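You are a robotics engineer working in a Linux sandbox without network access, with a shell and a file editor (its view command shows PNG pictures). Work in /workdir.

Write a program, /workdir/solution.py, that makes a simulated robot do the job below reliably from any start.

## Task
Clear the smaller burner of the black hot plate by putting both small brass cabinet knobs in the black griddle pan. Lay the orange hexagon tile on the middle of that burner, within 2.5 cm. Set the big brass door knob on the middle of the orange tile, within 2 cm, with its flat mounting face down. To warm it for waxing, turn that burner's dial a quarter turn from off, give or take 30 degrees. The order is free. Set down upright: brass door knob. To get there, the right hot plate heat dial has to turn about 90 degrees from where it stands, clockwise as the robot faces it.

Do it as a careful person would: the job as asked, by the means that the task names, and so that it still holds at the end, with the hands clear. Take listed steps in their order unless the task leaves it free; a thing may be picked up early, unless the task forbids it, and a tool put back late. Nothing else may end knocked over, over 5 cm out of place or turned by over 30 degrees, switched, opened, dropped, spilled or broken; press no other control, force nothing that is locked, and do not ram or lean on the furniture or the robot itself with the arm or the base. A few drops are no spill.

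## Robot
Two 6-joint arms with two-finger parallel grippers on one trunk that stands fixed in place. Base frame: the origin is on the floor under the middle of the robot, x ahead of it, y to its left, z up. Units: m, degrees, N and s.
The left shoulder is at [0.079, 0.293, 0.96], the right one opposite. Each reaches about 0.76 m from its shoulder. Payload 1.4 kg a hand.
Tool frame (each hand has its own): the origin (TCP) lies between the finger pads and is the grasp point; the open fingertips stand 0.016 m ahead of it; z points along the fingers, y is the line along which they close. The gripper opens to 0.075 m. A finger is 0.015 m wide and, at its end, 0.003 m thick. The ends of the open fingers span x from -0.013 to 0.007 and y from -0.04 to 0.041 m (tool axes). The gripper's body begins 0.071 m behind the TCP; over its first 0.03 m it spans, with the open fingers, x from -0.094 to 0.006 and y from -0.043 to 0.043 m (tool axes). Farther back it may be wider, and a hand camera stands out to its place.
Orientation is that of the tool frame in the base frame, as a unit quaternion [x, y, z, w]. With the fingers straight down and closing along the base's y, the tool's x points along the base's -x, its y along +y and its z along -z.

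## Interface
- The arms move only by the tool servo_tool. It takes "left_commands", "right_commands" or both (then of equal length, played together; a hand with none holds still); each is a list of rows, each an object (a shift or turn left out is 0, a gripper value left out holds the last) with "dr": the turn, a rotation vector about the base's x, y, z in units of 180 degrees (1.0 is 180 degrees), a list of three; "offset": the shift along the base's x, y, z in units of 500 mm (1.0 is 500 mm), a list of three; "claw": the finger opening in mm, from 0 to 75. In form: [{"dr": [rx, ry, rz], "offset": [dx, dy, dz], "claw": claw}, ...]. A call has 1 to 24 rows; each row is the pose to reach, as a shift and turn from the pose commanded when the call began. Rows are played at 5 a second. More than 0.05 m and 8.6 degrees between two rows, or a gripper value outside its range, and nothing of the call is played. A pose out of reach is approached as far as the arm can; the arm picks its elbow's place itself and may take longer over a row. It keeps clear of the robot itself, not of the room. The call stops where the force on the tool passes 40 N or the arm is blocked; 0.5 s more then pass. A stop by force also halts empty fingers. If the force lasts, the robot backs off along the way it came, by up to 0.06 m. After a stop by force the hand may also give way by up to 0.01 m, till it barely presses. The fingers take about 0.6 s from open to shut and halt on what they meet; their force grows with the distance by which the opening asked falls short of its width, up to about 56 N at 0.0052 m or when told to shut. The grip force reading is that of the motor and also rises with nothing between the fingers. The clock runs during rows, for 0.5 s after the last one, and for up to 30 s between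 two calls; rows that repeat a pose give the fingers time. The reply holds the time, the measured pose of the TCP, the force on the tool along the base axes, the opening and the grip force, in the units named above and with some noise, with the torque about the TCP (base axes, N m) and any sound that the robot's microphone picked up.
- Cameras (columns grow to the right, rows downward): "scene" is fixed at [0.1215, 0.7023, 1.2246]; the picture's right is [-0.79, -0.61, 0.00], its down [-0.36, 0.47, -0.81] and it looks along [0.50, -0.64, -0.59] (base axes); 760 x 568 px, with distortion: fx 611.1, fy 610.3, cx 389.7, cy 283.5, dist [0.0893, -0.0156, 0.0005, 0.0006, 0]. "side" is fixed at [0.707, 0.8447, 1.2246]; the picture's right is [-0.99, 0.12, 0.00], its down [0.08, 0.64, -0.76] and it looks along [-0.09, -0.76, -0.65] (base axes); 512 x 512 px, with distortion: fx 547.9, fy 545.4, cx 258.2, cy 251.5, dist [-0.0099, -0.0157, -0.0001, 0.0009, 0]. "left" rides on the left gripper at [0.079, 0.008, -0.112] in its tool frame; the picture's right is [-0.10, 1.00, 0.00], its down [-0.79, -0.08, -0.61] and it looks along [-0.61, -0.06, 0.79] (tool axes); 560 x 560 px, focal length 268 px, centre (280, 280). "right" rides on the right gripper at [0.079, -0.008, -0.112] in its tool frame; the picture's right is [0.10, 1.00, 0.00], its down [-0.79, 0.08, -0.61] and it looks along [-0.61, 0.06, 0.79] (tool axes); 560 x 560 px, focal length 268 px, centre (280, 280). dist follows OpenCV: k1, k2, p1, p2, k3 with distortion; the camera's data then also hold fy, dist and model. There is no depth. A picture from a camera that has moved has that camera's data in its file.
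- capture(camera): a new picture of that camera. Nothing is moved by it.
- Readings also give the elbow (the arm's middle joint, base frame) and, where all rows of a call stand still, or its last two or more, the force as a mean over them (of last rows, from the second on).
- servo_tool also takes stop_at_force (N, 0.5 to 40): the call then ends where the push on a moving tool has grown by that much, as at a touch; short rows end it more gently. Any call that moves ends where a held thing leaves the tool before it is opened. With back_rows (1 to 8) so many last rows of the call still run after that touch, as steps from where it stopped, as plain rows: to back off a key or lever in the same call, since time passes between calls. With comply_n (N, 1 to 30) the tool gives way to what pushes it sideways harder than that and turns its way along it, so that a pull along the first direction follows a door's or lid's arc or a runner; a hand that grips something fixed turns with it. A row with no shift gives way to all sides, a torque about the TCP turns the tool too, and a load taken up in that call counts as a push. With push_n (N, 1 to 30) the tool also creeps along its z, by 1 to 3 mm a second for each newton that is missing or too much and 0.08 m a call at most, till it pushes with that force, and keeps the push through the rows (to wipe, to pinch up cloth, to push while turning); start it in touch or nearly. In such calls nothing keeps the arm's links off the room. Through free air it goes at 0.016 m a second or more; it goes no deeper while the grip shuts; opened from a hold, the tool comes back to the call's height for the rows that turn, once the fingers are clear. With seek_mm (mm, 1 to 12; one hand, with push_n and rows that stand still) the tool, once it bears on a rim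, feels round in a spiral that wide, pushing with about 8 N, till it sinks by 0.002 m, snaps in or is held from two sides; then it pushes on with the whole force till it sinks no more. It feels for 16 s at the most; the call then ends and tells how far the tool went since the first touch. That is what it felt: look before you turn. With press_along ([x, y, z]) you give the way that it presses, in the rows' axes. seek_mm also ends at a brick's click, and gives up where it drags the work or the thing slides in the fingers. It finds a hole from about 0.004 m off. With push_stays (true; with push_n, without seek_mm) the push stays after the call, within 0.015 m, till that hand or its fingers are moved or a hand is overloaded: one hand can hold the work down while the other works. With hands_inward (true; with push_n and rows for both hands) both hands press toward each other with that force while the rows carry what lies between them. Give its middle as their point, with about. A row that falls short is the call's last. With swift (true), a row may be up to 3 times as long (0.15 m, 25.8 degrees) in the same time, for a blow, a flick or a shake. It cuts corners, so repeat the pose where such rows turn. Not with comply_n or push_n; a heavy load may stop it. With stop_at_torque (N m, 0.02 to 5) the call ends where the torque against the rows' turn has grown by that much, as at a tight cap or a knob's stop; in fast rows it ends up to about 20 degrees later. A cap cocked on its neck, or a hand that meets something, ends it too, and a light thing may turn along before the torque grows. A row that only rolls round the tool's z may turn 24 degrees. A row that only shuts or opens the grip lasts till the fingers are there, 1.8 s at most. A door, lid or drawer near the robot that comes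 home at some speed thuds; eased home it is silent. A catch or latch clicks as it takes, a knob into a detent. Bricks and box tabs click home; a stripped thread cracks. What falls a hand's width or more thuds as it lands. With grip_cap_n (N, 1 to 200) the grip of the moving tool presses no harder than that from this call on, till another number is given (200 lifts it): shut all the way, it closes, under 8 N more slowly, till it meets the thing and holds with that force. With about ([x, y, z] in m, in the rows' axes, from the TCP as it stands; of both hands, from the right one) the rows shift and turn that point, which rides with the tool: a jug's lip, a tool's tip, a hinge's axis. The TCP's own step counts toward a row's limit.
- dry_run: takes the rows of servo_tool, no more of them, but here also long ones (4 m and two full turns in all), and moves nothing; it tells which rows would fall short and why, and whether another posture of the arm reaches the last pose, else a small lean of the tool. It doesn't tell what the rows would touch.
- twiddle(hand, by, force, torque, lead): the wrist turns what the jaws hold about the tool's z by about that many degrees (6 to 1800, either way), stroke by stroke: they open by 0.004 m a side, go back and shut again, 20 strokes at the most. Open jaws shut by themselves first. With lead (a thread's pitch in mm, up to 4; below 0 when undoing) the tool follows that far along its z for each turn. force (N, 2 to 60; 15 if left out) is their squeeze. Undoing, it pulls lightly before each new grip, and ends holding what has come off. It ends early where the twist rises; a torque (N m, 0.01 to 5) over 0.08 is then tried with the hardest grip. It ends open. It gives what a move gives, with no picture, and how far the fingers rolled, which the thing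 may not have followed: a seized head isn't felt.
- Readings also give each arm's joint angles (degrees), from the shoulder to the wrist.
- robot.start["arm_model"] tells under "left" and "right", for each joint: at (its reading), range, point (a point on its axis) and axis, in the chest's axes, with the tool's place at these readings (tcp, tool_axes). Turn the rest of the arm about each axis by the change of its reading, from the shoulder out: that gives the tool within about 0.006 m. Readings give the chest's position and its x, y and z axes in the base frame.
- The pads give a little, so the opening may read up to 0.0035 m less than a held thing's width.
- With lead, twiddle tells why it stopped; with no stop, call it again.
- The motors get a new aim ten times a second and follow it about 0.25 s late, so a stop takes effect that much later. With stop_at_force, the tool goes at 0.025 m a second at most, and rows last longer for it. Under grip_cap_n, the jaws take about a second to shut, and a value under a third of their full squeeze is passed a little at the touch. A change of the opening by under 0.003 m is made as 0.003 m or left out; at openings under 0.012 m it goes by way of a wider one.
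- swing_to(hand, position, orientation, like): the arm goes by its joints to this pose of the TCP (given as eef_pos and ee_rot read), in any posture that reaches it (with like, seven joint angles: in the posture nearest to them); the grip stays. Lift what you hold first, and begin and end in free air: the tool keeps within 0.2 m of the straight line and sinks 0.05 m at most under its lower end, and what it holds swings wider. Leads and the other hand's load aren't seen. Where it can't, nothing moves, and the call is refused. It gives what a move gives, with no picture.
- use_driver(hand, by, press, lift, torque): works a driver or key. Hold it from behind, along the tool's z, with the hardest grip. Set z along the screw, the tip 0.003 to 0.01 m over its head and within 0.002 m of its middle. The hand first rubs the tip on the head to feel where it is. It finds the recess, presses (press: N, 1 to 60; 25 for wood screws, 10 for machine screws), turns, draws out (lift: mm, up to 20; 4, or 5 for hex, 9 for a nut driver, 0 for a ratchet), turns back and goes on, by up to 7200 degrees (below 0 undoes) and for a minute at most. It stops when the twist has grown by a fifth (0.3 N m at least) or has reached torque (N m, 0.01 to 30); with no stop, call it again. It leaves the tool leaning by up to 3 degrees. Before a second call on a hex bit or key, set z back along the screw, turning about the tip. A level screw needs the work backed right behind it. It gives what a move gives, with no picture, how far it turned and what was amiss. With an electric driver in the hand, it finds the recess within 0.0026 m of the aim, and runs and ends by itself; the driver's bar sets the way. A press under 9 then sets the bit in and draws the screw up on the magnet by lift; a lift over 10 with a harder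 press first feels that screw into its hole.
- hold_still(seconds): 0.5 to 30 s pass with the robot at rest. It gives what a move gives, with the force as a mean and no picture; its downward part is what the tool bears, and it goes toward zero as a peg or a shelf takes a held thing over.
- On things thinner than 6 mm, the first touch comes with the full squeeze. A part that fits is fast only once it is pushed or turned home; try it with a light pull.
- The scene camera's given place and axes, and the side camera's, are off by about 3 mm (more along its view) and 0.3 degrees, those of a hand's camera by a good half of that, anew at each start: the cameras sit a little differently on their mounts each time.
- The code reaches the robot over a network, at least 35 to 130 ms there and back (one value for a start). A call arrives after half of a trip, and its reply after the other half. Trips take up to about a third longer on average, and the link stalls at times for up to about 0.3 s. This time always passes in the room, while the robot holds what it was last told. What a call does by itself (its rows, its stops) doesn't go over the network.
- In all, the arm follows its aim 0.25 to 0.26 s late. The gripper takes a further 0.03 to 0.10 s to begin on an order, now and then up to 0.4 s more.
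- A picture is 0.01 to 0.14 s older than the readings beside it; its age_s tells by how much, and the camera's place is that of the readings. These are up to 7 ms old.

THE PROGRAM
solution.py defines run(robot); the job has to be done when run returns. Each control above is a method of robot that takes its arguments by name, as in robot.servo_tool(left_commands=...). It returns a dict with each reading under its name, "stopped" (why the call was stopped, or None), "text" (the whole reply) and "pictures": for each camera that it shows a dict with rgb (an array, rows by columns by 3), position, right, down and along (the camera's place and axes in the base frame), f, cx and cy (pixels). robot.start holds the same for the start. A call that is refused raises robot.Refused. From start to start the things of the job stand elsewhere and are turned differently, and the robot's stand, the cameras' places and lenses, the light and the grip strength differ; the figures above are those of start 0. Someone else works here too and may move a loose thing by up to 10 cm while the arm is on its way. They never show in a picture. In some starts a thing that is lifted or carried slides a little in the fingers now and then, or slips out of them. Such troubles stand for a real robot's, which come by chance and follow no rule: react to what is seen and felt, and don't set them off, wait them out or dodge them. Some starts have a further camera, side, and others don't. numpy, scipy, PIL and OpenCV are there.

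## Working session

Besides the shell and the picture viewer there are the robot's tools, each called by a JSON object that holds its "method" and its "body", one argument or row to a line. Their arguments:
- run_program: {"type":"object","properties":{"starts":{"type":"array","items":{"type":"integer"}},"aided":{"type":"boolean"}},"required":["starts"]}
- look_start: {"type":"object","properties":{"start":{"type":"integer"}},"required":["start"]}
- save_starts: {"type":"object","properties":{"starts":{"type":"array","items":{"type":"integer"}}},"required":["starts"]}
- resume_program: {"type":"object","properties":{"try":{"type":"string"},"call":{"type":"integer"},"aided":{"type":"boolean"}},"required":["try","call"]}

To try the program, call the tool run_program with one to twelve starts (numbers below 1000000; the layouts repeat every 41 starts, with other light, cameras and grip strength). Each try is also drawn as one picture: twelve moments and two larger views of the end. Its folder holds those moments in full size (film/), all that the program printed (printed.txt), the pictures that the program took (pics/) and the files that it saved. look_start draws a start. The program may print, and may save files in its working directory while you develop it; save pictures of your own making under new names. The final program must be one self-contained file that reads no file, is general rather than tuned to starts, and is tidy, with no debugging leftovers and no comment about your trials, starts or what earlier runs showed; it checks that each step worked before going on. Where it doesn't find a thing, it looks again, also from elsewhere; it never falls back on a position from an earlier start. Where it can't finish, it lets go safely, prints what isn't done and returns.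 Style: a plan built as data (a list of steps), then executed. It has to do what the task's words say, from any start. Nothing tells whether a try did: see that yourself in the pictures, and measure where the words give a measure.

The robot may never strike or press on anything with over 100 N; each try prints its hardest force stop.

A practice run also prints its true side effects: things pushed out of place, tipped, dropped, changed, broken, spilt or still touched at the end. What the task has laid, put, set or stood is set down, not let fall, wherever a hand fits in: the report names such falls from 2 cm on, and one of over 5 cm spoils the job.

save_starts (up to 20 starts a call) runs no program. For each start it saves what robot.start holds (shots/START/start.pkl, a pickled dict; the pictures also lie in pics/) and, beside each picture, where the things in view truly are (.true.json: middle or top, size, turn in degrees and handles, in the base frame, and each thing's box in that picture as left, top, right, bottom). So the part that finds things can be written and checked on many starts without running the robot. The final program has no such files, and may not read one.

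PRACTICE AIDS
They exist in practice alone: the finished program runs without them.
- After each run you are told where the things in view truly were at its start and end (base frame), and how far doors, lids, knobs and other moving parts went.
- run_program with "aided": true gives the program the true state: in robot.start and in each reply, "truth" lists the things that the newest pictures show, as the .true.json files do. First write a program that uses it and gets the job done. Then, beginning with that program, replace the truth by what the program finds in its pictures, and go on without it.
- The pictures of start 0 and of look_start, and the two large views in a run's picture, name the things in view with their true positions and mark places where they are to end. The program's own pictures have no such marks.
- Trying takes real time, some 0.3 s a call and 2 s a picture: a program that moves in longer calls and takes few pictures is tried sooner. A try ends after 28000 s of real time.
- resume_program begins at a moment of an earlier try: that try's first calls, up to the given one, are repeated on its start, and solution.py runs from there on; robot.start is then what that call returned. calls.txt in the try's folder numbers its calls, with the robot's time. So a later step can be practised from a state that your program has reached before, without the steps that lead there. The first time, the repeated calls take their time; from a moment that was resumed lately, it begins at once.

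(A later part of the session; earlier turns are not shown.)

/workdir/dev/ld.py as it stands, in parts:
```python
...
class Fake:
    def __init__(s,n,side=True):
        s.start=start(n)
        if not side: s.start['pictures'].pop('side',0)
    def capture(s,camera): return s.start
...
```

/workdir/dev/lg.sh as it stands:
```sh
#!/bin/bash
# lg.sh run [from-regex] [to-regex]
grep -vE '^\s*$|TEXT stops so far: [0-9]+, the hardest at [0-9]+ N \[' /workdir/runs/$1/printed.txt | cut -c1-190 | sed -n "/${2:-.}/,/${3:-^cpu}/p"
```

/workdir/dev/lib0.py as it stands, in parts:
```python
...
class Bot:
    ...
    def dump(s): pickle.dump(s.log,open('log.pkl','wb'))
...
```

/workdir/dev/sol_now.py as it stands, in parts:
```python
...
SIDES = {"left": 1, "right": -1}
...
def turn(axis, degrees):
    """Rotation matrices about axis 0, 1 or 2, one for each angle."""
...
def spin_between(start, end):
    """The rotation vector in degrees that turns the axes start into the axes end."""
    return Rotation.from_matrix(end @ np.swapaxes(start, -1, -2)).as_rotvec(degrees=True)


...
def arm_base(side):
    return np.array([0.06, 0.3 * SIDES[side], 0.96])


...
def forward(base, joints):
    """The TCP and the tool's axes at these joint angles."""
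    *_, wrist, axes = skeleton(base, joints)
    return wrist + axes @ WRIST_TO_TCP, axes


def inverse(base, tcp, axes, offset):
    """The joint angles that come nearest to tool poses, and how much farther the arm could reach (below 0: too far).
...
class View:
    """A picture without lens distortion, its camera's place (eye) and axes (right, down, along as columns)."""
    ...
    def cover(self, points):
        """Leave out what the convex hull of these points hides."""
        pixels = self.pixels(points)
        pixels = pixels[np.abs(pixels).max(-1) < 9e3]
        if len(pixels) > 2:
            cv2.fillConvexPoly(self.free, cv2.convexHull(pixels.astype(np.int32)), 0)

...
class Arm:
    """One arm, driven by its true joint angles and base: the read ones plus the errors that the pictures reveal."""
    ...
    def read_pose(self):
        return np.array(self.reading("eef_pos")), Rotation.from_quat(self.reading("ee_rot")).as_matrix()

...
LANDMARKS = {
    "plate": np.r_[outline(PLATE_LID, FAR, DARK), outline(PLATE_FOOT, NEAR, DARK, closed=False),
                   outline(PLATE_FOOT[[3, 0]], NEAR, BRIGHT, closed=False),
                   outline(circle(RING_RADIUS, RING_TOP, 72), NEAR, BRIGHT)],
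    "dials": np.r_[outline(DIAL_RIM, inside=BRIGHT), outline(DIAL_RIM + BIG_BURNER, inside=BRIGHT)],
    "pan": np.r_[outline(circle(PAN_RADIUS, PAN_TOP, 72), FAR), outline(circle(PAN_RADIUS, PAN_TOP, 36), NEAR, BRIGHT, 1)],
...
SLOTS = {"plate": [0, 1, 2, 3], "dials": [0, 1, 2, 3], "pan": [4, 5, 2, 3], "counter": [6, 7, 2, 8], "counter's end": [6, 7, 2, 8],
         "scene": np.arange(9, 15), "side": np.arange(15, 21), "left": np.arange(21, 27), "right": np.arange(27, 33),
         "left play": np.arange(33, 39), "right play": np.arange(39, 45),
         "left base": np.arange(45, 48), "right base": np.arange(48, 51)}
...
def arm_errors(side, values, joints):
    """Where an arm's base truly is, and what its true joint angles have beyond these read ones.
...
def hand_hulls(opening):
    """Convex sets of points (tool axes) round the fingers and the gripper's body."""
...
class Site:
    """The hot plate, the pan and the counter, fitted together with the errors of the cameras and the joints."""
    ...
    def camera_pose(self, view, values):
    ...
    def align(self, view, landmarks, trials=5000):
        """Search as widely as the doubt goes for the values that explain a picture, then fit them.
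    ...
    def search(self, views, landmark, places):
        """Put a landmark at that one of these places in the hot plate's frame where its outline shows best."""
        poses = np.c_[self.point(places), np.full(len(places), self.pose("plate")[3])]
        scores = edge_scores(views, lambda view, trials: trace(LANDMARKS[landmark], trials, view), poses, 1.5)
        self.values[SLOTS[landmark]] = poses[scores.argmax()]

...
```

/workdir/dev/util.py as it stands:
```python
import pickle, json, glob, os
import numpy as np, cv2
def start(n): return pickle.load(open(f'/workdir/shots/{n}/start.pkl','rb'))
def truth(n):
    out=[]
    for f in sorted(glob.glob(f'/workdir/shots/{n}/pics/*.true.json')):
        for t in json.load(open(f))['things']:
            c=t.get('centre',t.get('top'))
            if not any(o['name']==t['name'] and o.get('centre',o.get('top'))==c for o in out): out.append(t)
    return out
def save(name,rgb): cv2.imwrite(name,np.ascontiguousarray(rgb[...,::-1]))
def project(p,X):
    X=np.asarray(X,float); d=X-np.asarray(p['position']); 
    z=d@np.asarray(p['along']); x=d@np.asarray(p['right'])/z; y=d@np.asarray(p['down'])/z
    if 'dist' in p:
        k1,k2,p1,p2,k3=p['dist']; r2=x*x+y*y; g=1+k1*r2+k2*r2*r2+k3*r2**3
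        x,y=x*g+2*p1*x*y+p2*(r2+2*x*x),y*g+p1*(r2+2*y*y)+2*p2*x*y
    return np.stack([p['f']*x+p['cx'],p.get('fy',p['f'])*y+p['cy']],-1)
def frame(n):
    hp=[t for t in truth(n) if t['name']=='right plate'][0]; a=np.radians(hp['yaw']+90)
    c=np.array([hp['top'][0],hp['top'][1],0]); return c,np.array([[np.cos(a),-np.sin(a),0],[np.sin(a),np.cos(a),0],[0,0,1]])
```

{"method": "run_program", "body": {
  "starts": [106,103,120,97],
  "aided": true
}}

```text
start 106: the program crashed; ended at 72 s after 44 calls; force stops 1, the hardest at 40 N; side effects: none; picture: runs/041_start106/film.png
truly, at the start (base frame, m): cabinet knob middle [0.54, 0.18, 0.527], turned 180.0 degrees; griddle pan middle [0.636, 0.367, 0.537], turned -30.0 degrees; cabinet knob middle [0.6, 0.2, 0.527], turned 180.0 degrees; hexagon floor tile middle [0.45, -0.07, 0.493], turned 180.0 degrees; right plate top [0.59, 0.165, 0.515], turned -90.0 degrees; brass door knob middle [0.573, -0.089, 0.472], turned 151.0 degrees; right hot plate heat dial middle [0.449, 0.165, 0.479], turned to 210.0 degrees (shut 210.0, open 0.0); soda cup middle [0.48, -0.325, 0.815], turned 180.0 degrees; finish nail box middle [0.45, -0.07, 0.465], turned 180.0 degrees; takeout box middle [0.65, -0.36, 0.77], turned -90.0 degrees; left hot plate heat dial middle [0.449, 0.415, 0.479], turned to 210.0 degrees (shut 210.0, open 0.0); microwave door middle [0.398, -0.464, 0.591], turned to 0.0 degrees (shut 0.0, open 100.0); hot plate middle [0.585, 0.29, 0.477], turned -90.0 degrees
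truly, at the end (base frame, m): cabinet knob middle [0.54, 0.18, 0.527], turned 180.0 degrees; griddle pan middle [0.636, 0.367, 0.537], turned -30.0 degrees; cabinet knob middle [0.6, 0.2, 0.527], turned 180.0 degrees; hexagon floor tile middle [0.45, -0.07, 0.493], turned 180.0 degrees; right plate top [0.59, 0.165, 0.515], turned -90.0 degrees; brass door knob middle [0.573, -0.089, 0.472], turned 151.0 degrees; right hot plate heat dial middle [0.449, 0.165, 0.479], turned to 210.0 degrees (shut 210.0, open 0.0); left hot plate heat dial middle [0.449, 0.415, 0.479], turned to 210.0 degrees (shut 210.0, open 0.0); hot plate middle [0.585, 0.29, 0.477], turned -90.0 degrees; soda cup middle [0.48, -0.325, 0.815], turned 180.0 degrees; plate middle [0.485, 0.67, 0.451], turned 180.0 degrees; takeout box middle [0.52, -0.54, 0.76], turned -90.0 degrees; microwave door middle [0.398, -0.464, 0.591], turned to 0.0 degrees (shut 0.0, open 100.0); takeout box middle [0.65, -0.36, 0.77], turned -90.0 degrees; creamer jar lid middle [0.528, 0.822, 0.534], turned -110.0 degrees
truly, parts that move: right hot plate heat dial turns from 210 (shut) to 0 (open) degrees: 210 at the start, 210 to 210 on the way, 210 at the end; left hot plate heat dial turns from 210 (shut) to 0 (open) degrees: 210 at the start, 210 to 210 on the way, 210 at the end; microwave door turns from 0 (shut) to 100 (open) degrees: 0 at the start, 0 to 0 on the way, 0 at the end
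Traceback (most recent call last):
  File "solution.py", line 1732, in run
    else: arm.swing(q, learn=False)
          ~~~~~~~~~^^^^^^^^^^^^^^^^
  File "solution.py", line 493, in swing
    self.follow(path, **options)
    ~~~~~~~~~~~^^^^^^^^^^^^^^^^^
  File "solution.py", line 473, in follow
    self.halted(f"was stopped: {self.reply['stopped']}")
    ~~~~~~~~~~~^^^^^^^^^^^^^^^^^^^^^^^^^^^^^^^^^^^^^^^^^
  File "solution.py", line 439, in halted
    raise Trouble(f"the {self.side} arm {why}")
<run_path>.Trouble: the left arm was stopped: stopped in row 2 (left hand): the force on the tool passed its limit at 40 N (the readings are from after the stop); the commanded pose is now the measured one

start 103: the program crashed; ended at 73 s after 44 calls; force stops 1, the hardest at 40 N; side effects: none; picture: runs/041_start103/film.png
truly, at the start (base frame, m): cabinet knob middle [0.59, -0.02, 0.527], turned 180.0 degrees; griddle pan middle [0.686, 0.167, 0.537], turned -30.0 degrees; cabinet knob middle [0.65, 0.0, 0.527], turned 180.0 degrees; hexagon floor tile middle [0.5, -0.27, 0.493], turned 180.0 degrees; right plate top [0.64, -0.035, 0.515], turned -90.0 degrees; brass door knob middle [0.594, -0.27, 0.472], turned -1.0 degrees; right hot plate heat dial middle [0.499, -0.035, 0.479], turned to 210.0 degrees (shut 210.0, open 0.0); soda cup middle [0.53, -0.525, 0.815], turned 180.0 degrees; left hot plate heat dial middle [0.499, 0.215, 0.479], turned to 210.0 degrees (shut 210.0, open 0.0); finish nail box middle [0.5, -0.27, 0.465], turned 180.0 degrees; hot plate middle [0.635, 0.09, 0.477], turned -90.0 degrees
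truly, at the end (base frame, m): cabinet knob middle [0.59, -0.02, 0.527], turned 180.0 degrees; griddle pan middle [0.686, 0.167, 0.537], turned -30.0 degrees; cabinet knob middle [0.65, 0.0, 0.527], turned 180.0 degrees; hexagon floor tile middle [0.5, -0.27, 0.493], turned 180.0 degrees; right plate top [0.64, -0.035, 0.515], turned -90.0 degrees; brass door knob middle [0.594, -0.27, 0.472], turned -1.0 degrees; right hot plate heat dial middle [0.499, -0.035, 0.479], turned to 210.0 degrees (shut 210.0, open 0.0); left hot plate heat dial middle [0.499, 0.215, 0.479], turned to 210.0 degrees (shut 210.0, open 0.0); hot plate middle [0.635, 0.09, 0.477], turned -90.0 degrees; plate middle [0.535, 0.47, 0.451], turned 180.0 degrees; soda cup middle [0.53, -0.525, 0.815], turned 180.0 degrees; creamer jar lid middle [0.578, 0.621, 0.534], turned -110.0 degrees; creamer jar middle [0.578, 0.621, 0.489], turned -110.0 degrees
truly, parts that move: right hot plate heat dial turns from 210 (shut) to 0 (open) degrees: 210 at the start, 210 to 210 on the way, 210 at the end; left hot plate heat dial turns from 210 (shut) to 0 (open) degrees: 210 at the start, 210 to 210 on the way, 210 at the end
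Traceback (most recent call last):
  File "solution.py", line 1732, in run
    else: arm.swing(q, learn=False)
          ~~~~~~~~~^^^^^^^^^^^^^^^^
  File "solution.py", line 493, in swing
    self.follow(path, **options)
    ~~~~~~~~~~~^^^^^^^^^^^^^^^^^
  File "solution.py", line 473, in follow
    self.halted(f"was stopped: {self.reply['stopped']}")
    ~~~~~~~~~~~^^^^^^^^^^^^^^^^^^^^^^^^^^^^^^^^^^^^^^^^^
  File "solution.py", line 439, in halted
    raise Trouble(f"the {self.side} arm {why}")
<run_path>.Trouble: the left arm was stopped: stopped in row 2 (left hand): the force on the tool passed its limit at 40 N (the readings are from after the stop); the commanded pose is now the measured one

start 120: the program ran to its end; ended at 86 s after 62 calls; force stops 0; side effects: none; picture: runs/041_start120/film.png
truly, at the start (base frame, m): cabinet knob middle [0.54, 0.08, 0.527], turned 180.0 degrees; griddle pan middle [0.636, 0.267, 0.537], turned -30.0 degrees; cabinet knob middle [0.6, 0.1, 0.527], turned 180.0 degrees; hexagon floor tile middle [0.45, -0.17, 0.493], turned 180.0 degrees; right plate top [0.59, 0.065, 0.515], turned -90.0 degrees; brass door knob middle [0.575, -0.128, 0.472], turned 161.0 degrees; right hot plate heat dial middle [0.449, 0.065, 0.479], turned to 210.0 degrees (shut 210.0, open 0.0); soda cup middle [0.48, -0.425, 0.815], turned 180.0 degrees; finish nail box middle [0.45, -0.17, 0.465], turned 180.0 degrees; left hot plate heat dial middle [0.449, 0.315, 0.479], turned to 210.0 degrees (shut 210.0, open 0.0); hot plate middle [0.585, 0.19, 0.477], turned -90.0 degrees; takeout box middle [0.65, -0.46, 0.77], turned -90.0 degrees
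truly, at the end (base frame, m): cabinet knob middle [0.54, 0.08, 0.527], turned 180.0 degrees; griddle pan middle [0.636, 0.267, 0.537], turned -30.0 degrees; cabinet knob middle [0.6, 0.1, 0.527], turned 180.0 degrees; hexagon floor tile middle [0.45, -0.17, 0.493], turned 180.0 degrees; right plate top [0.59, 0.065, 0.515], turned -90.0 degrees; brass door knob middle [0.575, -0.128, 0.472], turned 161.0 degrees; right hot plate heat dial middle [0.449, 0.065, 0.479], turned to 210.0 degrees (shut 210.0, open 0.0); soda cup middle [0.48, -0.425, 0.815], turned 180.0 degrees; microwave door middle [0.398, -0.564, 0.591], turned to 0.0 degrees (shut 0.0, open 100.0)
truly, parts that move: right hot plate heat dial turns from 210 (shut) to 0 (open) degrees: 210 at the start, 210 to 210 on the way, 210 at the end; left hot plate heat dial turns from 210 (shut) to 0 (open) degrees: 210 at the start, 210 to 210 on the way, 210 at the end; microwave door turns from 0 (shut) to 100 (open) degrees: 0 at the start, 0 to 0 on the way, 0 at the end

start 97: the program ran to its end; ended at 89 s after 62 calls; force stops 0; side effects: none; picture: runs/041_start97/film.png
truly, at the start (base frame, m): cabinet knob middle [0.54, 0.03, 0.527], turned 180.0 degrees; griddle pan middle [0.636, 0.217, 0.537], turned -30.0 degrees; cabinet knob middle [0.6, 0.05, 0.527], turned 180.0 degrees; hexagon floor tile middle [0.45, -0.22, 0.493], turned 180.0 degrees; right plate top [0.59, 0.015, 0.515], turned -90.0 degrees; brass door knob middle [0.577, -0.22, 0.472], turned 92.0 degrees; right hot plate heat dial middle [0.449, 0.015, 0.479], turned to 210.0 degrees (shut 210.0, open 0.0); soda cup middle [0.48, -0.475, 0.815], turned 180.0 degrees; finish nail box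 middle [0.45, -0.22, 0.465], turned 180.0 degrees; takeout box middle [0.65, -0.51, 0.77], turned -90.0 degrees; left hot plate heat dial middle [0.449, 0.265, 0.479], turned to 210.0 degrees (shut 210.0, open 0.0); hot plate middle [0.585, 0.14, 0.477], turned -90.0 degrees; microwave door middle [0.398, -0.614, 0.591], turned to 0.0 degrees (shut 0.0, open 100.0)
truly, at the end (base frame, m): cabinet knob middle [0.54, 0.03, 0.527], turned 180.0 degrees; griddle pan middle [0.636, 0.217, 0.537], turned -30.0 degrees; cabinet knob middle [0.6, 0.05, 0.527], turned 180.0 degrees; hexagon floor tile middle [0.45, -0.22, 0.493], turned 180.0 degrees; right plate top [0.59, 0.015, 0.515], turned -90.0 degrees; brass door knob middle [0.577, -0.22, 0.472], turned 92.0 degrees; right hot plate heat dial middle [0.449, 0.015, 0.479], turned to 210.0 degrees (shut 210.0, open 0.0); soda cup middle [0.48, -0.475, 0.815], turned 180.0 degrees
truly, parts that move: right hot plate heat dial turns from 210 (shut) to 0 (open) degrees: 210 at the start, 210 to 210 on the way, 210 at the end; left hot plate heat dial turns from 210 (shut) to 0 (open) degrees: 210 at the start, 210 to 210 on the way, 210 at the end; microwave door turns from 0 (shut) to 100 (open) degrees: 0 at the start, 0 to 0 on the way, 0 at the end
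```

```bash
cd /workdir/dev && cat > t21.py <<'EOF'
from ld import *
import pickle, json
from PIL import Image
def pic(f):
    j = json.load(open(f.replace('.png', '.json'))); j['rgb'] = np.array(Image.open(f).convert('RGB')); return j
def one(n):
    values = pickle.load(open(f'/workdir/runs/036_start{n}/upd.pkl', 'rb'))[-1]['values'] if n != 103 else pickle.load(open(f'/workdir/runs/036_start{n}/upd.pkl', 'rb'))[4]['values']
    true = {106: (.59, .165), 103: (.64, -.035), 120: (.59, .065), 97: (.59, .015)}[n]
    rob = Fake(0); arms = {s: Arm(rob, s) for s in SIDES}; site = Site(rob, arms)
    values = values.copy(); values[:9] = [*true, .44, 0, true[0] - .02, true[1] + .24, true[0] - .2396, true[1] - .415, 0]
    rows = []
    for f in sorted(glob.glob(f'/workdir/runs/041_start{n}/pics/*.png'))[10:]:
        side = 'left' if 'left' in f else 'right' if 'right' in f else None
        if not side: continue
        p = pic(f); v = View(p); v.camera = side; m = SIDES[side]
        s0 = rob.start['pictures'][side]; t0, a0 = arms[side].read_pose(); v0 = View(s0)
        mount = (v0.eye - t0) @ a0, a0.T @ v0.axes
        axes = v.axes @ mount[1].T; tcp = v.eye - axes @ mount[0]
        q = inverse(arm_base(side), tcp, axes, np.array([0, 9, -6, 0, 0, 0.]))[0]
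        v.joints, v.mount = q, mount
        site.values = values.copy(); sd = np.full(51, 1e-5); sd[SLOTS[side + ' play']] = [.3, .3, .3, 1, .7, .7]; sd[SLOTS[side + ' base']] = .008; site.spread = np.diag(sd ** 2)
        base, off = arm_errors(side, values, q); mt, ma = forward(base, q + off)
        v.eye, v.axes = site.camera_pose(v, site.values)
        for hull in hand_hulls(.075): v.cover(mt + hull @ ma.T)
        r = site.align(v, LANDMARKS, 3000)
        ta = v.axes @ mount[1].T; tt = v.eye - ta @ mount[0]
        P = turn(2, q[0]); qt, sp = inverse(arm_base(side), tt, ta, np.array([0, 9, -6, 0, 0, 0.]))
        print(n, side, '%.2f' % r, q[:4], 'true-model', (tt - mt) @ P * 1e3, spin_between(ma, ta) @ P, 'true-read', (tt - tcp) * 1e3, 'dq', qt - q, 'spare %.1f' % (sp * 1e3))
        rows.append(dict(n=n, side=side, r=r, q=q, read=(tcp, axes), true=(tt, ta), model=(mt, ma)))
    pickle.dump(rows, open(f'st{n}.pkl', 'wb'))
for n in eval(sys.argv[1]): one(n)
EOF
export OMP_NUM_THREADS=1; python t21.py "[106,120]" > o1.txt 2>&1 & python t21.py "[103,97]" > o2.txt 2>&1; wait; cat o1.txt o2.txt
```

```text
106 right 0.67 [46.7 63.5 74.  29.5] true-model [-0.3  0.1  0.9] [-0.2 -0.1 -0.3] true-read [  7.4 -10.5  -0.6] dq [-1.   1.6 -2.9  3.6  1.8 -0.7] spare 96.1
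106 right 0.51 [46.5 71.9 54.4 40.5] true-model [ 0.1 -0.8 -0.3] [ 0.  -0.1 -0.2] true-read [  8.2 -10.9  -2.4] dq [-1.1  2.5 -4.3  4.2  1.6 -0.8] spare 48.5
106 right 0.48 [46.5 77.9 41.3 47.6] true-model [ 2.8  1.5 -5.2] [ 0.  -0.2 -0.2] true-read [ 8.3 -7.4 -7.6] dq [-0.8  5.  -8.2  5.7  1.6 -0.5] spare 21.4
106 right 0.47 [46.4 81.8 32.7 52.3] true-model [-4.1 -5.6 -3.7] [-0.1  0.4 -0.2] true-read [  8.8 -17.2  -6.3] dq [-1.5  4.  -6.4  5.3  1.8 -1.2] spare 13.6
106 right 0.55 [46.4 85.3 25.4 56.1] true-model [ 2.8  2.1 -5.8] [ 0.  -0.2 -0.2] true-read [ 8.  -6.8 -8.5] dq [ -0.7  10.6 -19.7  11.4   1.6  -0.4] spare 0.6
106 right 0.58 [46.5 88.5 18.7 59.5] true-model [ 2.2  2.1 -6.2] [-0.  -0.1 -0.3] true-read [ 7.6 -7.3 -9. ] dq [ -0.7   9.7 -17.7  10.4   1.6  -0.3] spare -5.0
106 right 0.53 [46.4 91.3 12.9 62.5] true-model [ 1.5  2.1 -4.2] [-0.  -0.1 -0.2] true-read [ 7.2 -7.7 -7.1] dq [ -0.7   6.7 -11.9   7.7   1.6  -0.3] spare -8.0
106 right 0.57 [46.4 93.8  8.  65.3] true-model [-0.6  0.8  0.8] [ 0.1  0.  -0.2] true-read [  6.7 -10.1  -2. ] dq [-0.8  3.8 -7.   5.9  1.6 -0.5] spare -7.7
106 left 0.56 [12.2 63.2 75.3 25.2] true-model [ 0.2 -3.3  2.6] [-0.1 -0.1 -0.2] true-read [ 1.2 -7.4  3.8] dq [-0.4  4.1 -9.3 11.1  0.8 -3.1] spare 83.2
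106 left 0.52 [12.1 71.9 54.7 37.2] true-model [-0.1 -4.2  3.6] [ 0.1 -0.2 -0.1] true-read [ 1.1 -8.1  3.9] dq [ -0.5   6.1 -13.2  13.    0.6  -3.3] spare 33.5
106 left 0.49 [12.2 77.6 42.2 44. ] true-model [-2.1 -5.1  3.7] [ 0.2 -0.4 -0.1] true-read [-0.5 -9.2  3.5] dq [ -0.6   7.8 -16.5  14.5   0.5  -3.4] spare 12.9
106 left 0.49 [12.1 81.9 33.8 48.9] true-model [-5.5 -4.7  3.5] [ 0.2 -0.3 -0. ] true-read [-3.7 -9.4  3.4] dq [ -0.5   9.9 -20.5  16.5   0.5  -3.4] spare 3.5
106 left 0.48 [12.2 84.9 27.1 52.5] true-model [-13.5  -5.1   1.1] [ 0.2  0.5 -0. ] true-read [-11.3 -11.4   0.8] dq [ -0.6  13.1 -26.1  19.7   0.5  -3.5] spare -0.8
106 left 0.45 [12.2 87.4 21.6 55.4] true-model [-21.7  -4.7   0. ] [ 0.2  1.2 -0. ] true-read [-19.2 -12.6  -0.4] dq [ -0.5  10.7 -20.6  17.3   0.6  -3.4] spare -1.2
120 right 0.59 [39.6 63.5 74.2 35. ] true-model [-1.4 -4.8 -0.8] [-0.1  0.  -0.6] true-read [-0.8  0.1 -1.4] dq [-0.1 -2.5  5.3 -6.2 -0.9 -1.6] spare 119.4
120 right 0.51 [39.9 72.  54.7 45.9] true-model [-0.  -4.  -1.7] [-0.1 -0.1 -0.7] true-read [ 0.   1.3 -3.2] dq [-0.1 -2.8  6.1 -6.8 -1.  -1.5] spare 71.1
120 right 0.59 [39.9 77.9 41.6 53.1] true-model [-0.6 -4.8 -0.4] [-0.2  0.1 -0.7] true-read [ 0.3  0.2 -2.4] dq [-0.2 -3.6  7.6 -7.3 -0.9 -1.6] spare 46.9
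120 right 0.65 [39.9 81.9 32.8 57.9] true-model [-0.3 -3.9 -0.9] [-0.2  0.  -0.7] true-read [ 0.2  1.1 -3.1] dq [-0.1 -4.2  8.8 -8.  -0.9 -1.5] spare 33.7
120 right 0.64 [39.9 85.7 24.9 62.2] true-model [-0.5 -3.4 -1.6] [-0.2  0.  -0.6] true-read [-0.1  1.4 -4.1] dq [-0.  -5.  10.8 -9.1 -0.9 -1.5] spare 24.8
120 right 0.65 [39.9 88.8 18.2 65.6] true-model [-1.2 -3.  -1.5] [-0.1  0.1 -0.6] true-read [-0.8  1.2 -4.1] dq [ -0.   -6.2  13.3 -10.3  -1.   -1.5] spare 19.4
120 right 0.66 [39.9 91.6 12.4 68.6] true-model [-2.4 -2.8 -1.5] [-0.1  0.2 -0.6] true-read [-1.7  0.7 -4.2] dq [ -0.   -7.8  16.6 -11.9  -1.   -1.5] spare 16.4
120 right 0.65 [39.9 94.8  7.  71.3] true-model [ 0.1 -3.1  0.3] [-0.1 -0.  -0.6] true-read [ 0.5  2.1 -2.5] dq [ -0.   -9.1  18.8 -13.   -1.   -1.6] spare 13.0
120 left 0.66 [ 1.2 63.6 74.7 28.7] true-model [ 0.6 -4.6 -0.6] [-0.2 -0.2  0.3] true-read [ 3.4 -0.  -1.5] dq [ 0.4  2.7 -5.2  4.9  0.9  0.2] spare 92.0
120 left 0.59 [ 1.3 71.8 55.2 39.7] true-model [ 1.2 -4.3 -0.1] [-0.3 -0.2  0.3] true-read [ 3.9  0.7 -1.6] dq [ 0.4  3.9 -7.6  6.2  1.   0.3] spare 44.0
120 left 0.54 [ 1.3 77.7 42.3 46.7] true-model [ 0.6 -4.4 -1. ] [-0.4 -0.3  0.3] true-read [ 3.3  0.9 -2.8] dq [ 0.5  5.1 -9.7  7.   1.   0.3] spare 20.8
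120 left 0.52 [ 1.3 81.6 33.7 51.2] true-model [-0.  -4.4 -0.7] [-0.4 -0.4  0.3] true-read [ 2.8  0.9 -2.8] dq [  0.4   6.4 -12.4   8.4   1.    0.2] spare 8.8
120 left 0.51 [ 1.4 84.6 27.4 54.5] true-model [-0.7 -4.3 -0.3] [-0.4 -0.3  0.4] true-read [ 2.2  1.1 -2.5] dq [  0.5   9.6 -19.   11.9   1.1   0.2] spare 1.4
120 left 0.52 [ 1.4 87.8 20.8 58. ] true-model [-2.6 -4.3 -0. ] [-0.4 -0.2  0.4] true-read [ 0.5  1.1 -2.3] dq [  0.5  10.  -19.8  12.4   1.1   0.2] spare -3.3
120 left 0.53 [ 1.3 90.3 16.1 60.7] true-model [-5.4 -4.1  0. ] [-0.4 -0.1  0.4] true-read [-2.1  1.3 -2.3] dq [  0.5   7.8 -15.1  10.    1.    0.2] spare -4.6
120 left 0.50 [ 1.4 92.6 10.8 63.5] true-model [-20.8  -4.6  -6.8] [-0.4  1.8  0.4] true-read [-17.4   0.5  -9.2] dq [ 0.4  6.3 -9.8  8.1  1.   0.2] spare -1.2
120 left 0.60 [-24.8  63.1  74.9  28. ] true-model [34.4  0.1  8.5] [ 0.  -4.4  0.6] true-read [35.9 -4.1  7.4] dq [ 1.7  3.1 -9.9  5.1  0.7  1.2] spare 80.8
120 left 0.64 [-25.   71.5  55.8  39.3] true-model [ 0.8 -0.5 -2.3] [-0.  -0.1  0.6] true-read [ 5.4  9.9 -3.9] dq [ 1.6  3.5 -6.2  5.2  0.6  1.2] spare 47.5
120 left 0.63 [-25.   77.6  42.5  46.7] true-model [ 0.5 -0.5 -2.2] [-0.  -0.1  0.6] true-read [ 5.3 10.2 -4.1] dq [ 1.6  4.7 -8.4  6.4  0.6  1.1] spare 22.6
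120 left 0.59 [-25.   81.5  33.9  51.3] true-model [ 0.1 -0.1 -2.2] [-0.1 -0.2  0.5] true-read [ 5.3 10.7 -4.2] dq [  1.6   5.8 -10.8   7.6   0.6   1.2] spare 10.4
120 left 0.58 [-25.   84.8  26.9  55. ] true-model [-0.8 -0.5 -1.9] [-0.  -0.2  0.5] true-read [ 4.5 10.8 -4.1] dq [  1.5   7.8 -14.9   9.7   0.6   1.1] spare 2.8
120 left 0.62 [-25.1  87.8  20.7  58.3] true-model [-1.7 -0.1 -1.6] [-0.1 -0.2  0.5] true-read [ 3.9 11.5 -3.8] dq [  1.6  10.1 -19.7  12.2   0.7   1.2] spare -2.2
120 left 0.60 [-25.   90.5  15.2  61.2] true-model [-4.1 -0.6 -1.6] [-0.1 -0.   0.5] true-read [ 1.7 12.  -3.9] dq [  1.5   7.5 -14.2   9.5   0.7   1.2] spare -4.5
120 left 0.60 [-25.1  92.4  11.2  63.2] true-model [-11.3  -0.6  -3.6] [-0.1  0.6  0.5] true-read [-4.7 15.1 -6. ] dq [  1.6   5.9 -10.2   7.7   0.7   1.2] spare -2.5
103 right 0.72 [30.7 63.2 74.5 30.1] true-model [ 0.7  2.  -3.4] [ 0.1 -0.1 -0.2] true-read [ 4.5 -2.9 -1.9] dq [-0.4  1.9 -3.3  2.9  0.4 -1.6] spare 96.3
103 right 0.70 [30.9 72.3 54.1 41.3] true-model [ 0.9  1.8 -2.1] [ 0.  -0.1 -0.2] true-read [ 4.6 -3.1 -1. ] dq [-0.3  2.3 -4.4  3.6  0.5 -1.5] spare 47.9
103 right 0.67 [30.9 78.2 41.2 48.4] true-model [ 0.8  1.7 -1.9] [-0.  -0.1 -0.2] true-read [ 4.5 -3.1 -0.9] dq [-0.3  3.  -6.   4.5  0.5 -1.5] spare 24.2
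103 right 0.70 [30.9 82.7 31.6 53.4] true-model [ 0.3  1.2 -2.4] [-0.  -0.1 -0.2] true-read [ 4.3 -3.8 -1.6] dq [-0.3  4.1 -8.   5.4  0.5 -1.5] spare 10.9
103 right 0.68 [31.  86.  24.5 57.1] true-model [-0.2  1.2 -1.9] [-0.  -0.1 -0.2] true-read [ 3.9 -4.1 -1.2] dq [ -0.3   5.6 -11.    7.1   0.5  -1.5] spare 3.6
103 right 0.68 [31.  88.6 19.1 60. ] true-model [-0.9  1.1 -1.3] [-0.  -0.  -0.2] true-read [ 3.5 -4.4 -0.6] dq [ -0.3   9.  -18.1  10.8   0.5  -1.5] spare -0.6
103 right 0.68 [31.  91.3 13.4 63.1] true-model [-2.1  1.  -1.5] [-0.  -0.  -0.1] true-read [ 2.6 -5.2 -0.9] dq [ -0.4   6.2 -12.4   7.8   0.5  -1.6] spare -3.3
103 right 0.67 [31.  95.2  5.9 67.2] true-model [-5.3  0.8 -1.2] [-0.   0.3 -0.2] true-read [ 0.  -6.9 -0.6] dq [-0.4  2.6 -4.9  4.2  0.5 -1.6] spare -4.3
103 left 0.63 [-8.9 63.8 74.  27.1] true-model [-0.6  1.7 -0.9] [-0.1 -0.2  0.4] true-read [ 0.3  5.8 -1.5] dq [ 0.7  2.9 -5.5  6.1 -0.4 -0.3] spare 89.4
103 left 0.59 [-8.9 71.7 55.1 38.4] true-model [-0.3  1.6 -0.2] [-0.  -0.1  0.4] true-read [ 0.4  5.7 -1.2] dq [ 0.6  4.  -7.8  7.4 -0.5 -0.4] spare 43.3
103 left 0.59 [-8.9 77.7 41.8 45.8] true-model [-0.7  0.9  1. ] [ 0.1 -0.   0.4] true-read [-0.1  5.  -0.3] dq [  0.4   5.5 -10.9   9.2  -0.6  -0.5] spare 18.6
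103 left 0.57 [-8.9 82.  32.5 50.6] true-model [-1.2  0.4  1.6] [0.2 0.1 0.4] true-read [-0.6  4.5  0.1] dq [  0.4   8.  -16.1  12.   -0.7  -0.6] spare 5.3
103 left 0.60 [-8.9 85.1 26.2 53.9] true-model [-2.3  0.8  1.8] [0.1 0.2 0.4] true-read [-1.7  5.2  0.2] dq [  0.4  12.4 -25.2  16.8  -0.6  -0.6] spare -1.2
103 left 0.55 [-8.9 88.  20.5 57.1] true-model [-5.1  0.5  2.1] [0.1 0.2 0.4] true-read [-4.4  5.3  0.5] dq [  0.4   9.7 -19.5  13.9  -0.6  -0.6] spare -3.9
103 left 0.59 [-8.9 90.4 14.4 60.2] true-model [-25.2   0.   -6.4] [0.3 2.8 0.3] true-read [-24.3   7.9  -8.2] dq [  0.3   8.1 -13.4  12.   -0.8  -0.7] spare -0.5
97 right 0.59 [37.4 63.4 73.9 27.5] true-model [-1.5 -2.3  1.8] [-0.1  0.1 -0.5] true-read [  7.5 -19.3   2.6] dq [-2.1  2.4 -5.2  7.5  0.4 -6. ] spare 89.8
97 right 0.68 [37.7 71.6 55.  38.7] true-model [ 0.7  0.  -0.6] [-0.  -0.1 -0.5] true-read [  8.  -16.3  -0.4] dq [-1.7  4.2 -8.1  8.4  0.2 -5.6] spare 42.7
97 right 0.67 [37.7 77.4 42.2 45.7] true-model [-0.1 -0.   0.7] [-0.2 -0.2 -0.4] true-read [  7.5 -16.7   0.5] dq [ -1.6   5.2 -10.4   9.6   0.4  -5.5] spare 19.8
97 right 0.64 [37.7 81.3 33.7 50.2] true-model [-0.9  0.   1.4] [-0.2 -0.1 -0.5] true-read [  6.9 -17.2   0.9] dq [ -1.5   6.7 -13.6  11.4   0.4  -5.4] spare 8.0
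97 right 0.63 [37.8 84.7 26.7 53.8] true-model [-2.4 -0.4  1.3] [-0.2 -0.1 -0.5] true-read [  6.1 -18.3   0.7] dq [ -1.6  10.2 -20.5  14.9   0.4  -5.5] spare 0.7
97 right 0.63 [37.7 87.6 21.1 56.9] true-model [-4.6  0.   1.6] [-0.2  0.  -0.4] true-read [  4.2 -19.3   1. ] dq [ -1.5  10.  -20.1  14.8   0.4  -5.4] spare -2.8
97 right 0.69 [37.8 90.7 14.6 60.4] true-model [-17.5   0.6  -2.7] [-0.2  1.3 -0.4] true-read [ -6.1 -26.7  -3.4] dq [ -1.5   7.6 -13.6  12.    0.4  -5.4] spare -0.9
97 right 0.66 [37.8 92.3 11.7 62.6] true-model [-18.    0.2  -0.1] [-0.1  1.2 -0.4] true-read [ -6.2 -27.1  -0.6] dq [ -1.5   5.9 -10.7  10.7   0.4  -5.5] spare -1.4
97 left 0.60 [-3.7 63.4 75.  30.1] true-model [0.5 0.5 0.2] [-0.2 -0.2 -0. ] true-read [ 3.4  3.4 -0.5] dq [ 0.2  1.1 -2.3  1.9  0.   3. ] spare 100.3
97 left 0.54 [-3.8 72.2 54.5 41.8] true-model [ 0.6 -1.   1.2] [ 0.  -0.4 -0.1] true-read [3.3 2.1 0.2] dq [-0.   1.3 -2.8  2.1 -0.2  2.8] spare 51.7
97 left 0.49 [-3.8 77.7 42.3 48.5] true-model [ 0.1 -1.   0.9] [-0.  -0.5 -0.2] true-read [ 2.7  2.2 -0.3] dq [-0.   1.5 -3.1  2.1 -0.2  3. ] spare 29.8
97 left 0.43 [-3.8 82.3 32.5 53.7] true-model [-0.4 -1.2  0.7] [-0.  -0.6 -0.3] true-read [ 2.3  2.1 -0.7] dq [-0.1  1.8 -3.5  2.2 -0.1  3. ] spare 16.5
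97 left 0.44 [-3.8 85.4 25.8 57.1] true-model [-0.4 -0.6  1.1] [-0.  -0.4 -0.1] true-read [ 2.4  2.7 -0.4] dq [ 0.   2.6 -5.3  3.3 -0.1  3. ] spare 8.2
97 left 0.47 [-3.8 88.1 20.1 60.3] true-model [-1.2 -0.8  1.2] [-0.  -0.5 -0. ] true-read [ 1.6  2.6 -0.4] dq [ 0.   2.9 -5.9  3.6 -0.1  2.9] spare 3.9
97 left 0.47 [-3.8 90.3 15.6 62.6] true-model [-1.6 -1.1  1.3] [-0.1 -0.5 -0. ] true-read [ 1.3  2.4 -0.3] dq [ 0.   3.8 -7.6  4.4 -0.1  2.8] spare 1.2
97 left 0.48 [-3.9 92.7 10.4 65.3] true-model [-2.2 -0.7  1.2] [-0.  -0.5  0.1] true-read [ 0.8  2.7 -0.4] dq [ 0.   4.7 -9.4  5.3 -0.1  2.7] spare -0.9
97 left 0.61 [-28.3  63.4  74.8  30.4] true-model [-1.7  1.1 -0.9] [ 0.1 -0.1 -0. ] true-read [ 4.2  6.3 -1.6] dq [ 0.6  1.  -1.7  1.5 -0.3  3.5] spare 101.5
97 left 0.55 [-28.5  72.2  54.6  41.6] true-model [-3.3  7.   1.6] [-0.2 -0.2 -0. ] true-read [ 5.6 12.5  0.6] dq [ 1.4  0.5 -1.1  1.4 -0.   4.3] spare 55.2
97 left 0.56 [-28.5  77.9  41.8  48.7] true-model [0.4 0.  0.7] [ 0.  -0.1 -0.1] true-read [ 5.6  4.7 -0.6] dq [ 0.5  2.1 -4.3  3.  -0.2  3.3] spare 27.4
97 left 0.57 [-28.5  81.9  33.1  53.4] true-model [-0.4 -0.   0.5] [ 0.1 -0.2 -0.1] true-read [ 4.9  5.  -0.9] dq [ 0.4  2.4 -4.6  3.1 -0.2  3.3] spare 15.8
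97 left 0.55 [-28.6  85.2  26.1  57. ] true-model [-1.   0.2  0.3] [ 0.1 -0.2 -0.1] true-read [ 4.5  5.6 -1.2] dq [ 0.5  2.7 -5.3  3.4 -0.2  3.4] spare 8.5
97 left 0.55 [-28.6  87.8  20.7  59.8] true-model [-1.   0.2  0.5] [ 0.  -0.2 -0.1] true-read [ 4.6  5.6 -1.1] dq [ 0.5  3.9 -7.7  4.6 -0.2  3.4] spare 3.3
97 left 0.58 [-28.6  89.6  16.8  61.9] true-model [-1.2  0.5  0.6] [ 0.  -0.2 -0.1] true-read [ 4.6  5.9 -1. ] dq [  0.5   6.1 -12.2   7.   -0.2   3.4] spare 0.4
97 left 0.58 [-28.6  93.4   8.9  65.7] true-model [-2.5  0.6  0.5] [ 0.  -0.  -0.1] true-read [ 3.6  6.6 -1.2] dq [ 0.5  4.  -7.9  4.9 -0.2  3.4] spare -3.0
```

```bash
cd /workdir/dev && cat > t22.py <<'EOF'
import re, glob, numpy as np, json
lay = {}
for n in range(41):
    for f in glob.glob(f'/workdir/shots/{n}/pics/000_*.true.json'):
        for t in json.load(open(f)) if isinstance(json.load(open(f)), list) else json.load(open(f)).get('things', []):
            if t['name'] == 'right plate': lay[n] = (t['top'][0], t['top'][1], t['yaw'] + 90)
def reach(p): return min(np.hypot(p[0] - .06, p[1] - .3), np.hypot(p[0] - .06, p[1] + .3))
print(' '.join('%d:(%.2f,%.3f,%d|%.3f)' % (n, *v, reach(np.array(v[:2]) + [.01 * np.cos(np.radians(v[2])) - .035 * np.sin(np.radians(v[2])), .035 * np.cos(np.radians(v[2])) + .01 * np.sin(np.radians(v[2]))])) for n, v in sorted(lay.items(), key=lambda x: x[1])))
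seen = set()
for f in sorted(glob.glob('/workdir/runs/0*_start*/printed.txt')):
    n = int(re.search(r'start(\d+)', f)[1]); L = open(f).read().splitlines()
    for i, l in enumerate(L):
        if 'no longer where' in l:
            prev = [x for x in L[max(0, i - 4):i + 8] if 'TRUE' in x and '[0]' not in x]
            for x in prev[:1]:
                m = re.search(r'TRUE (.*) \[(.*?)\]', x); p = np.array(eval(m[2])); b = lay[n % 41]
                key = (n, m[1], tuple(p.round(2)))
                if key not in seen:
                    seen.add(key); print(f.split('/')[3], m[1], p, 'rel burner', (p[:2] - b[:2]).round(3), 'reach %.3f' % reach(p))
EOF
python t22.py
```

```text
28:(0.46,-0.442,-45|0.452) 1:(0.51,0.251,45|0.436) 36:(0.53,-0.442,-45|0.521) 34:(0.54,-0.085,0|0.550) 9:(0.54,0.115,0|0.512) 8:(0.59,-0.135,0|0.576) 2:(0.59,-0.035,0|0.618) 4:(0.59,-0.035,0|0.618) 16:(0.59,-0.035,0|0.618) 22:(0.59,-0.035,0|0.618) 29:(0.59,-0.035,0|0.618) 30:(0.59,-0.035,0|0.618) 33:(0.59,-0.035,0|0.618) 37:(0.59,-0.035,0|0.618) 40:(0.59,-0.035,0|0.618) 10:(0.59,0.015,0|0.595) 15:(0.59,0.015,0|0.595) 13:(0.59,0.065,0|0.576) 14:(0.59,0.065,0|0.576) 26:(0.59,0.065,0|0.576) 38:(0.59,0.065,0|0.576) 12:(0.59,0.165,0|0.549) 24:(0.59,0.165,0|0.549) 39:(0.59,0.165,0|0.549) 6:(0.64,-0.085,0|0.641) 23:(0.64,-0.085,0|0.641) 31:(0.64,-0.085,0|0.641) 18:(0.64,-0.035,0|0.662) 21:(0.64,-0.035,0|0.662) 35:(0.64,-0.035,0|0.662) 0:(0.64,0.015,0|0.641) 5:(0.64,0.015,0|0.641) 7:(0.64,0.015,0|0.641) 11:(0.64,0.015,0|0.641) 17:(0.64,0.015,0|0.641) 19:(0.64,0.015,0|0.641) 27:(0.64,0.015,0|0.641) 32:(0.64,0.015,0|0.641) 3:(0.64,0.115,0|0.609) 25:(0.64,0.115,0|0.609) 20:(0.69,0.065,0|0.671)
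016_start0 cabinet knob [ 0.622 -0.022  0.527] rel burner [-0.018 -0.037] reach 0.627
020_start12 cabinet knob [0.58  0.127 0.527] rel burner [-0.01  -0.038] reach 0.548
020_start3 cabinet knob [0.631 0.079 0.527] rel burner [-0.009 -0.036] reach 0.612
026_start1 cabinet knob [0.521 0.216 0.527] rel burner [ 0.008 -0.035] reach 0.469
026_start18 cabinet knob [ 0.643 -0.081  0.527] rel burner [ 0.003 -0.046] reach 0.623
035_start117 cabinet knob [ 0.646 -0.056  0.527] rel burner [ 0.006 -0.021] reach 0.635
035_start120 cabinet knob [0.585 0.052 0.527] rel burner [-0.005 -0.013] reach 0.581
036_start101 cabinet knob [ 0.626 -0.019  0.527] rel burner [-0.014 -0.034] reach 0.632
036_start106 cabinet knob [0.554 0.148 0.527] rel burner [-0.036 -0.017] reach 0.517
036_start116 cabinet knob [ 0.505 -0.096  0.527] rel burner [-0.035 -0.011] reach 0.490
036_start117 cabinet knob [ 0.623 -0.068  0.527] rel burner [-0.017 -0.033] reach 0.609
036_start20 cabinet knob [0.716 0.044 0.527] rel burner [ 0.026 -0.021] reach 0.704
036_start83 cabinet knob [0.522 0.219 0.527] rel burner [ 0.009 -0.032] reach 0.469
036_start9 cabinet knob [0.502 0.112 0.527] rel burner [-0.038 -0.003] reach 0.480
```

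```bash
cd /workdir/dev && python - <<'EOF'
import re, glob, numpy as np
np.set_printoptions(precision=1, suppress=True, linewidth=200)
S=[];E=[]
for f in sorted(glob.glob('/workdir/runs/036_*/printed.txt')):
    if '103' in f: continue
    for l in open(f):
        m=re.search(r'sag \[(.*?)\]',l)
        if m: S.append(np.array(m[1].split(),float))
        m=re.search(r'travel .* err \[(.*?)\]',l)
        if m: E.append(np.linalg.norm(np.array(m[1].split(),float)))
S=np.array(S); print(np.percentile(S,[0,2,10,50,90,98,100],axis=0)); print(np.percentile(E,[50,90,99,100]))
EOF
./lg.sh 036_start101 'Next: the door' 'Next: the dial'; ./lg.sh 036_start107 'Next: the door' 'Next: the dial' | grep -v grip
```

```text
[[-0.2 -0.5 -2.3 -1.4 -0.5 -0.7]
 [-0.2 -0.4 -1.3 -0.6 -0.3 -0.3]
 [-0.1 -0.2 -0.4 -0.4 -0.2 -0.2]
 [-0.  -0.  -0.1  0.   0.   0. ]
 [ 0.1  0.2  0.2  0.5  0.2  0.1]
 [ 0.2  0.4  0.5  1.2  0.3  0.3]
 [ 0.3  0.6  0.9  2.3  0.4  0.5]]
[ 2.2  4.1  9.2 11.8]
Next: the door knob upright on the tile's middle
   [121] travel right c0.0 h11 p52 i0 err [-0.2  1.   0. ]
   [122] aim door knob e[-1.2  0.9 -0. ] shift [ 1.  -1.9  0.6] off [-0.2  0.2  0.5 -2.2 -0.7  2.6]
   [124] aim door knob e[-1.2  0.8 -0.1] shift [ 0.6 -2.4 -0.2] off [-0.2  0.2  0.4 -2.3 -0.6  2.6]
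   [125] settle [-0.9  0.8 -0. ] sag [-0.  -0.1 -0.3  0.3 -0.2  0.1]
   [126] grip [68.   6.5] 0.0692 err [2.7 1.2 2.1] F [0.1, 0.6, 0.0]
   [127] settle [-0.2 -0.4 -0.5] sag [-0.  -0.1 -0.3  0.3 -0.2  0.1]
   [128] grip [64.   6.5] 0.0631 err [2.3 1.5 1.8] F [0.0, 0.0, -0.1]
   [129] grip [60.   6.5] 0.0619 err [2.2 1.5 1.8] F [1.1, 0.6, -0.1]
   [130] grip [56.   6.5] 0.0619 err [2.2 1.5 1.8] F [1.3, -0.5, 0.6]
   [131] grip [  0. 200.] 0.0612 err [2.2 1.6 1.8] F [0.3, 1.0, 0.7]
   [132] took door knob [ 7.4 -0.  14.1] w 0.0612 err [-0.4  1.3 -0.7]
   [133] travel right c0.0 h29 p52 i0 err [0.4 1.7 1.1]
      [134] TRUE brass door knob [0.439, -0.09, 0.496] 120.0 0
   [134] held [ 7.4 -0.  14.1] -> [ 6.1  0.  16. ] turn [-0. -3. -0.] before e[-0.4  0.2  2.5] after e[1.5 1.2 1.8] w 0.0612
   [139] settle [1.3 0.5 0.9] sag [-0.1 -0.2  0.1 -0.1 -0.2 -0.1]
   [141] grip [75.] 0.0749 err [0.7 0.6 1.2] F [-1.2, -0.7, 2.2]
      [144] TRUE cabinet knob [0.583, 0.256, 0.532] -161.0 0
      [144] TRUE brass door knob [0.435, -0.091, 0.472] 121.0 0
   [146] observe ['right', 'scene', 'side'] tile e[-0.7 -0.1  0.5] door e[0.1 1.3 0. ] firs e[ 0.8 -0.1 -0. ] seco e[ 0.  -0.1 -0. ]
Next: the door knob upright on the tile's middle
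   [147] travel right c0.1 h-10 p90 i12 err [-0.5 -0.4  0.5]
   [149] travel left c0.2 h-46 p40 i0 err [ 0.1  2.2 -2.6]
   [150] aim door knob e[0.1 1.4 0. ] shift [-0.7 -1.2  0.7] off [ 0.4  0.3  0.2  0.5 -0.8  0.7]
   [152] update 0.27 False [ 0.4  0.3  0.2  0.5 -0.8  0.8]
   [152] aim door knob e[0.1 1.4 0. ] shift [-1.1 -1.5  1.2] off [ 0.4  0.3  0.2  0.5 -0.8  0.8]
   [154] settle [ 0.1  1.2 -0.3] sag [ 0.  -0.1  0.1 -0.1  0.   0. ]
   [155] grip [68.   6.5] 0.0692 err [ 0.4 -0.3  0.3] F [1.3, 0.2, 0.1]
   [155] settle [-0.7  0.8 -0.7] sag [ 0.  -0.1  0.1 -0.1  0.   0. ]
   [156] grip [64.   6.5] 0.065 err [ 0.5 -0.2  0.3] F [-0.3, -0.9, -0.9]
   [157] grip [60.   6.5] 0.0612 err [ 0.7 -0.   0.3] F [0.4, -0.4, -1.1]
   [158] grip [56.   6.5] 0.06 err [0.8 0.2 0.1] F [0.4, -0.8, -0.7]
   [159] grip [  0. 200.] 0.0597 err [0.6 0.1 0.1] F [0.5, 0.1, 0.3]
   [160] took door knob [ 6.8 -0.  11.5] w 0.0597 err [-1.1  2.6 -2.7]
   [161] travel left c0.0 h-26 p40 i0 err [0.4 0.3 2. ]
      [162] TRUE brass door knob [0.64, 0.012, 0.581] 140.0 0
   [162] held [ 6.8 -0.  11.5] -> [ 6.2  0.  10.9] turn [ 0. -3.  0.] before e[ 1.6  1.6 -0.2] after e[1.5 1.7 0.7] w 0.0597
   [165] settle [ 0.5 -0.9  1. ] sag [-0.  -0.1  0.5 -0.6  0.  -0.1]
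   [167] grip [75.] 0.0749 err [-1.5  0.3 -3.2] F [-3.7, 1.9, 2.9]
      [170] TRUE brass door knob [0.644, 0.016, 0.554] 141.0 0
   [172] observe ['left', 'scene', 'side'] tile e[0.3 1.  0.5] door e[ 0.3 -0.5 -0. ] firs e[ 0.8 -0.1 -0. ] seco e[ 0.  -0.1 -0. ]
Next: the dial a quarter turn from off
Next: the door knob upright on the tile's middle
   [97] travel left c0.1 h10 p90 i12 err [2.5 1.1 1.2]
   [99] travel right c0.0 h15 p52 i0 err [-1.9  0.2 -1.6]
   [100] aim door knob e[ 0.1 -0.8  0.1] shift [ 0.5 -0.4  0.3] off [-0.  -0.   0.3  2.  -0.3  1.6]
   [102] aim door knob e[ 0.2 -0.9  0.2] shift [ 0.3 -1.  -0.1] off [-0.1 -0.   0.3  2.  -0.4  1.7]
   [103] settle [ 0.7 -0.9  0.3] sag [-0.2  0.2 -0.4  0.2  0.2  0.1]
   [106] settle [ 0.4  0.2 -0.1] sag [-0.2  0.2 -0.6  0.4  0.2  0.1]
   [111] took door knob [ 6.8  0.  13.9] w 0.0592 err [-1.3 -2.3 -3. ]
   [112] travel right c0.0 h42 p52 i0 err [1.4 0.5 2.2]
      [113] TRUE brass door knob [0.439, 0.03, 0.497] -168.0 1
   [113] held [ 6.8  0.  13.9] -> [ 5.8  0.  15.8] turn [-0. -4. -0.] before e[-1.7  1.3  2.6] after e[-0.2  2.6  1.6] w 0.0592
   [114] settle [-0.6  0.6 -0.4] sag [-0.2  0.  -0.1 -0.5  0.1 -0. ]
      [119] TRUE brass door knob [0.437, 0.029, 0.472] -167.0 0
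   [121] observe ['right', 'scene', 'side'] tile e[-0.4 -0.6  0.5] door e[ 0.7 -0.1  0. ] firs e[-0.1  0.7 -0. ] seco e[ 0.5  0.3 -0. ]
Next: the door knob upright on the tile's middle
   [123] travel right c0.1 h-10 p90 i12 err [ 1.2 -1.1  0.7]
   [124] travel left c0.0 h-35 p52 i0 err [-0.   0.7 -2.1]
   [125] aim door knob e[0.7 0.1 0. ] shift [-0.5 -0.9  0.2] off [ 0.5  0.3  0.4 -0.9 -1.9  0.9]
   [127] aim door knob e[0.6 0.2 0. ] shift [-0.6 -1.3  0.7] off [ 0.4  0.3  0.4 -0.8 -1.9  1. ]
   [129] settle [-0.6  0.3 -0.9] sag [-0.1  0.  -0.2  0.   0.1 -0.2]
   [132] settle [-0.1 -0.5 -0.1] sag [-0.1  0.  -0.2 -0.1  0.1 -0.2]
   [137] took door knob [ 4.  -0.  14.2] w 0.0612 err [-1.1 -0.1 -0.7]
   [138] travel left c0.0 h-17 p52 i0 err [-0.1  0.3  0.6]
      [139] TRUE brass door knob [0.643, 0.109, 0.58] -149.0 1
   [139] held [ 4.  -0.  14.2] -> [ 4.  -0.  13.3] turn [-0. -2.  0.] before e[ 0.7  0.6 -0.4] after e[0.2 0.7 0.3] w 0.0612
   [141] settle [-0.2 -0.5 -0.6] sag [-0.1  0.2 -0.  -0.6  0.1 -0.1]
      [146] TRUE brass door knob [0.645, 0.114, 0.554] -149.0 0
   [148] observe ['left', 'scene', 'side'] tile e[0.6 0.5 0.5] door e[ 0.1  0.5 -0. ] firs e[-0.1  0.4 -0. ] seco e[ 0.5  0.5 -0. ]
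Next: the dial a quarter turn from off
```

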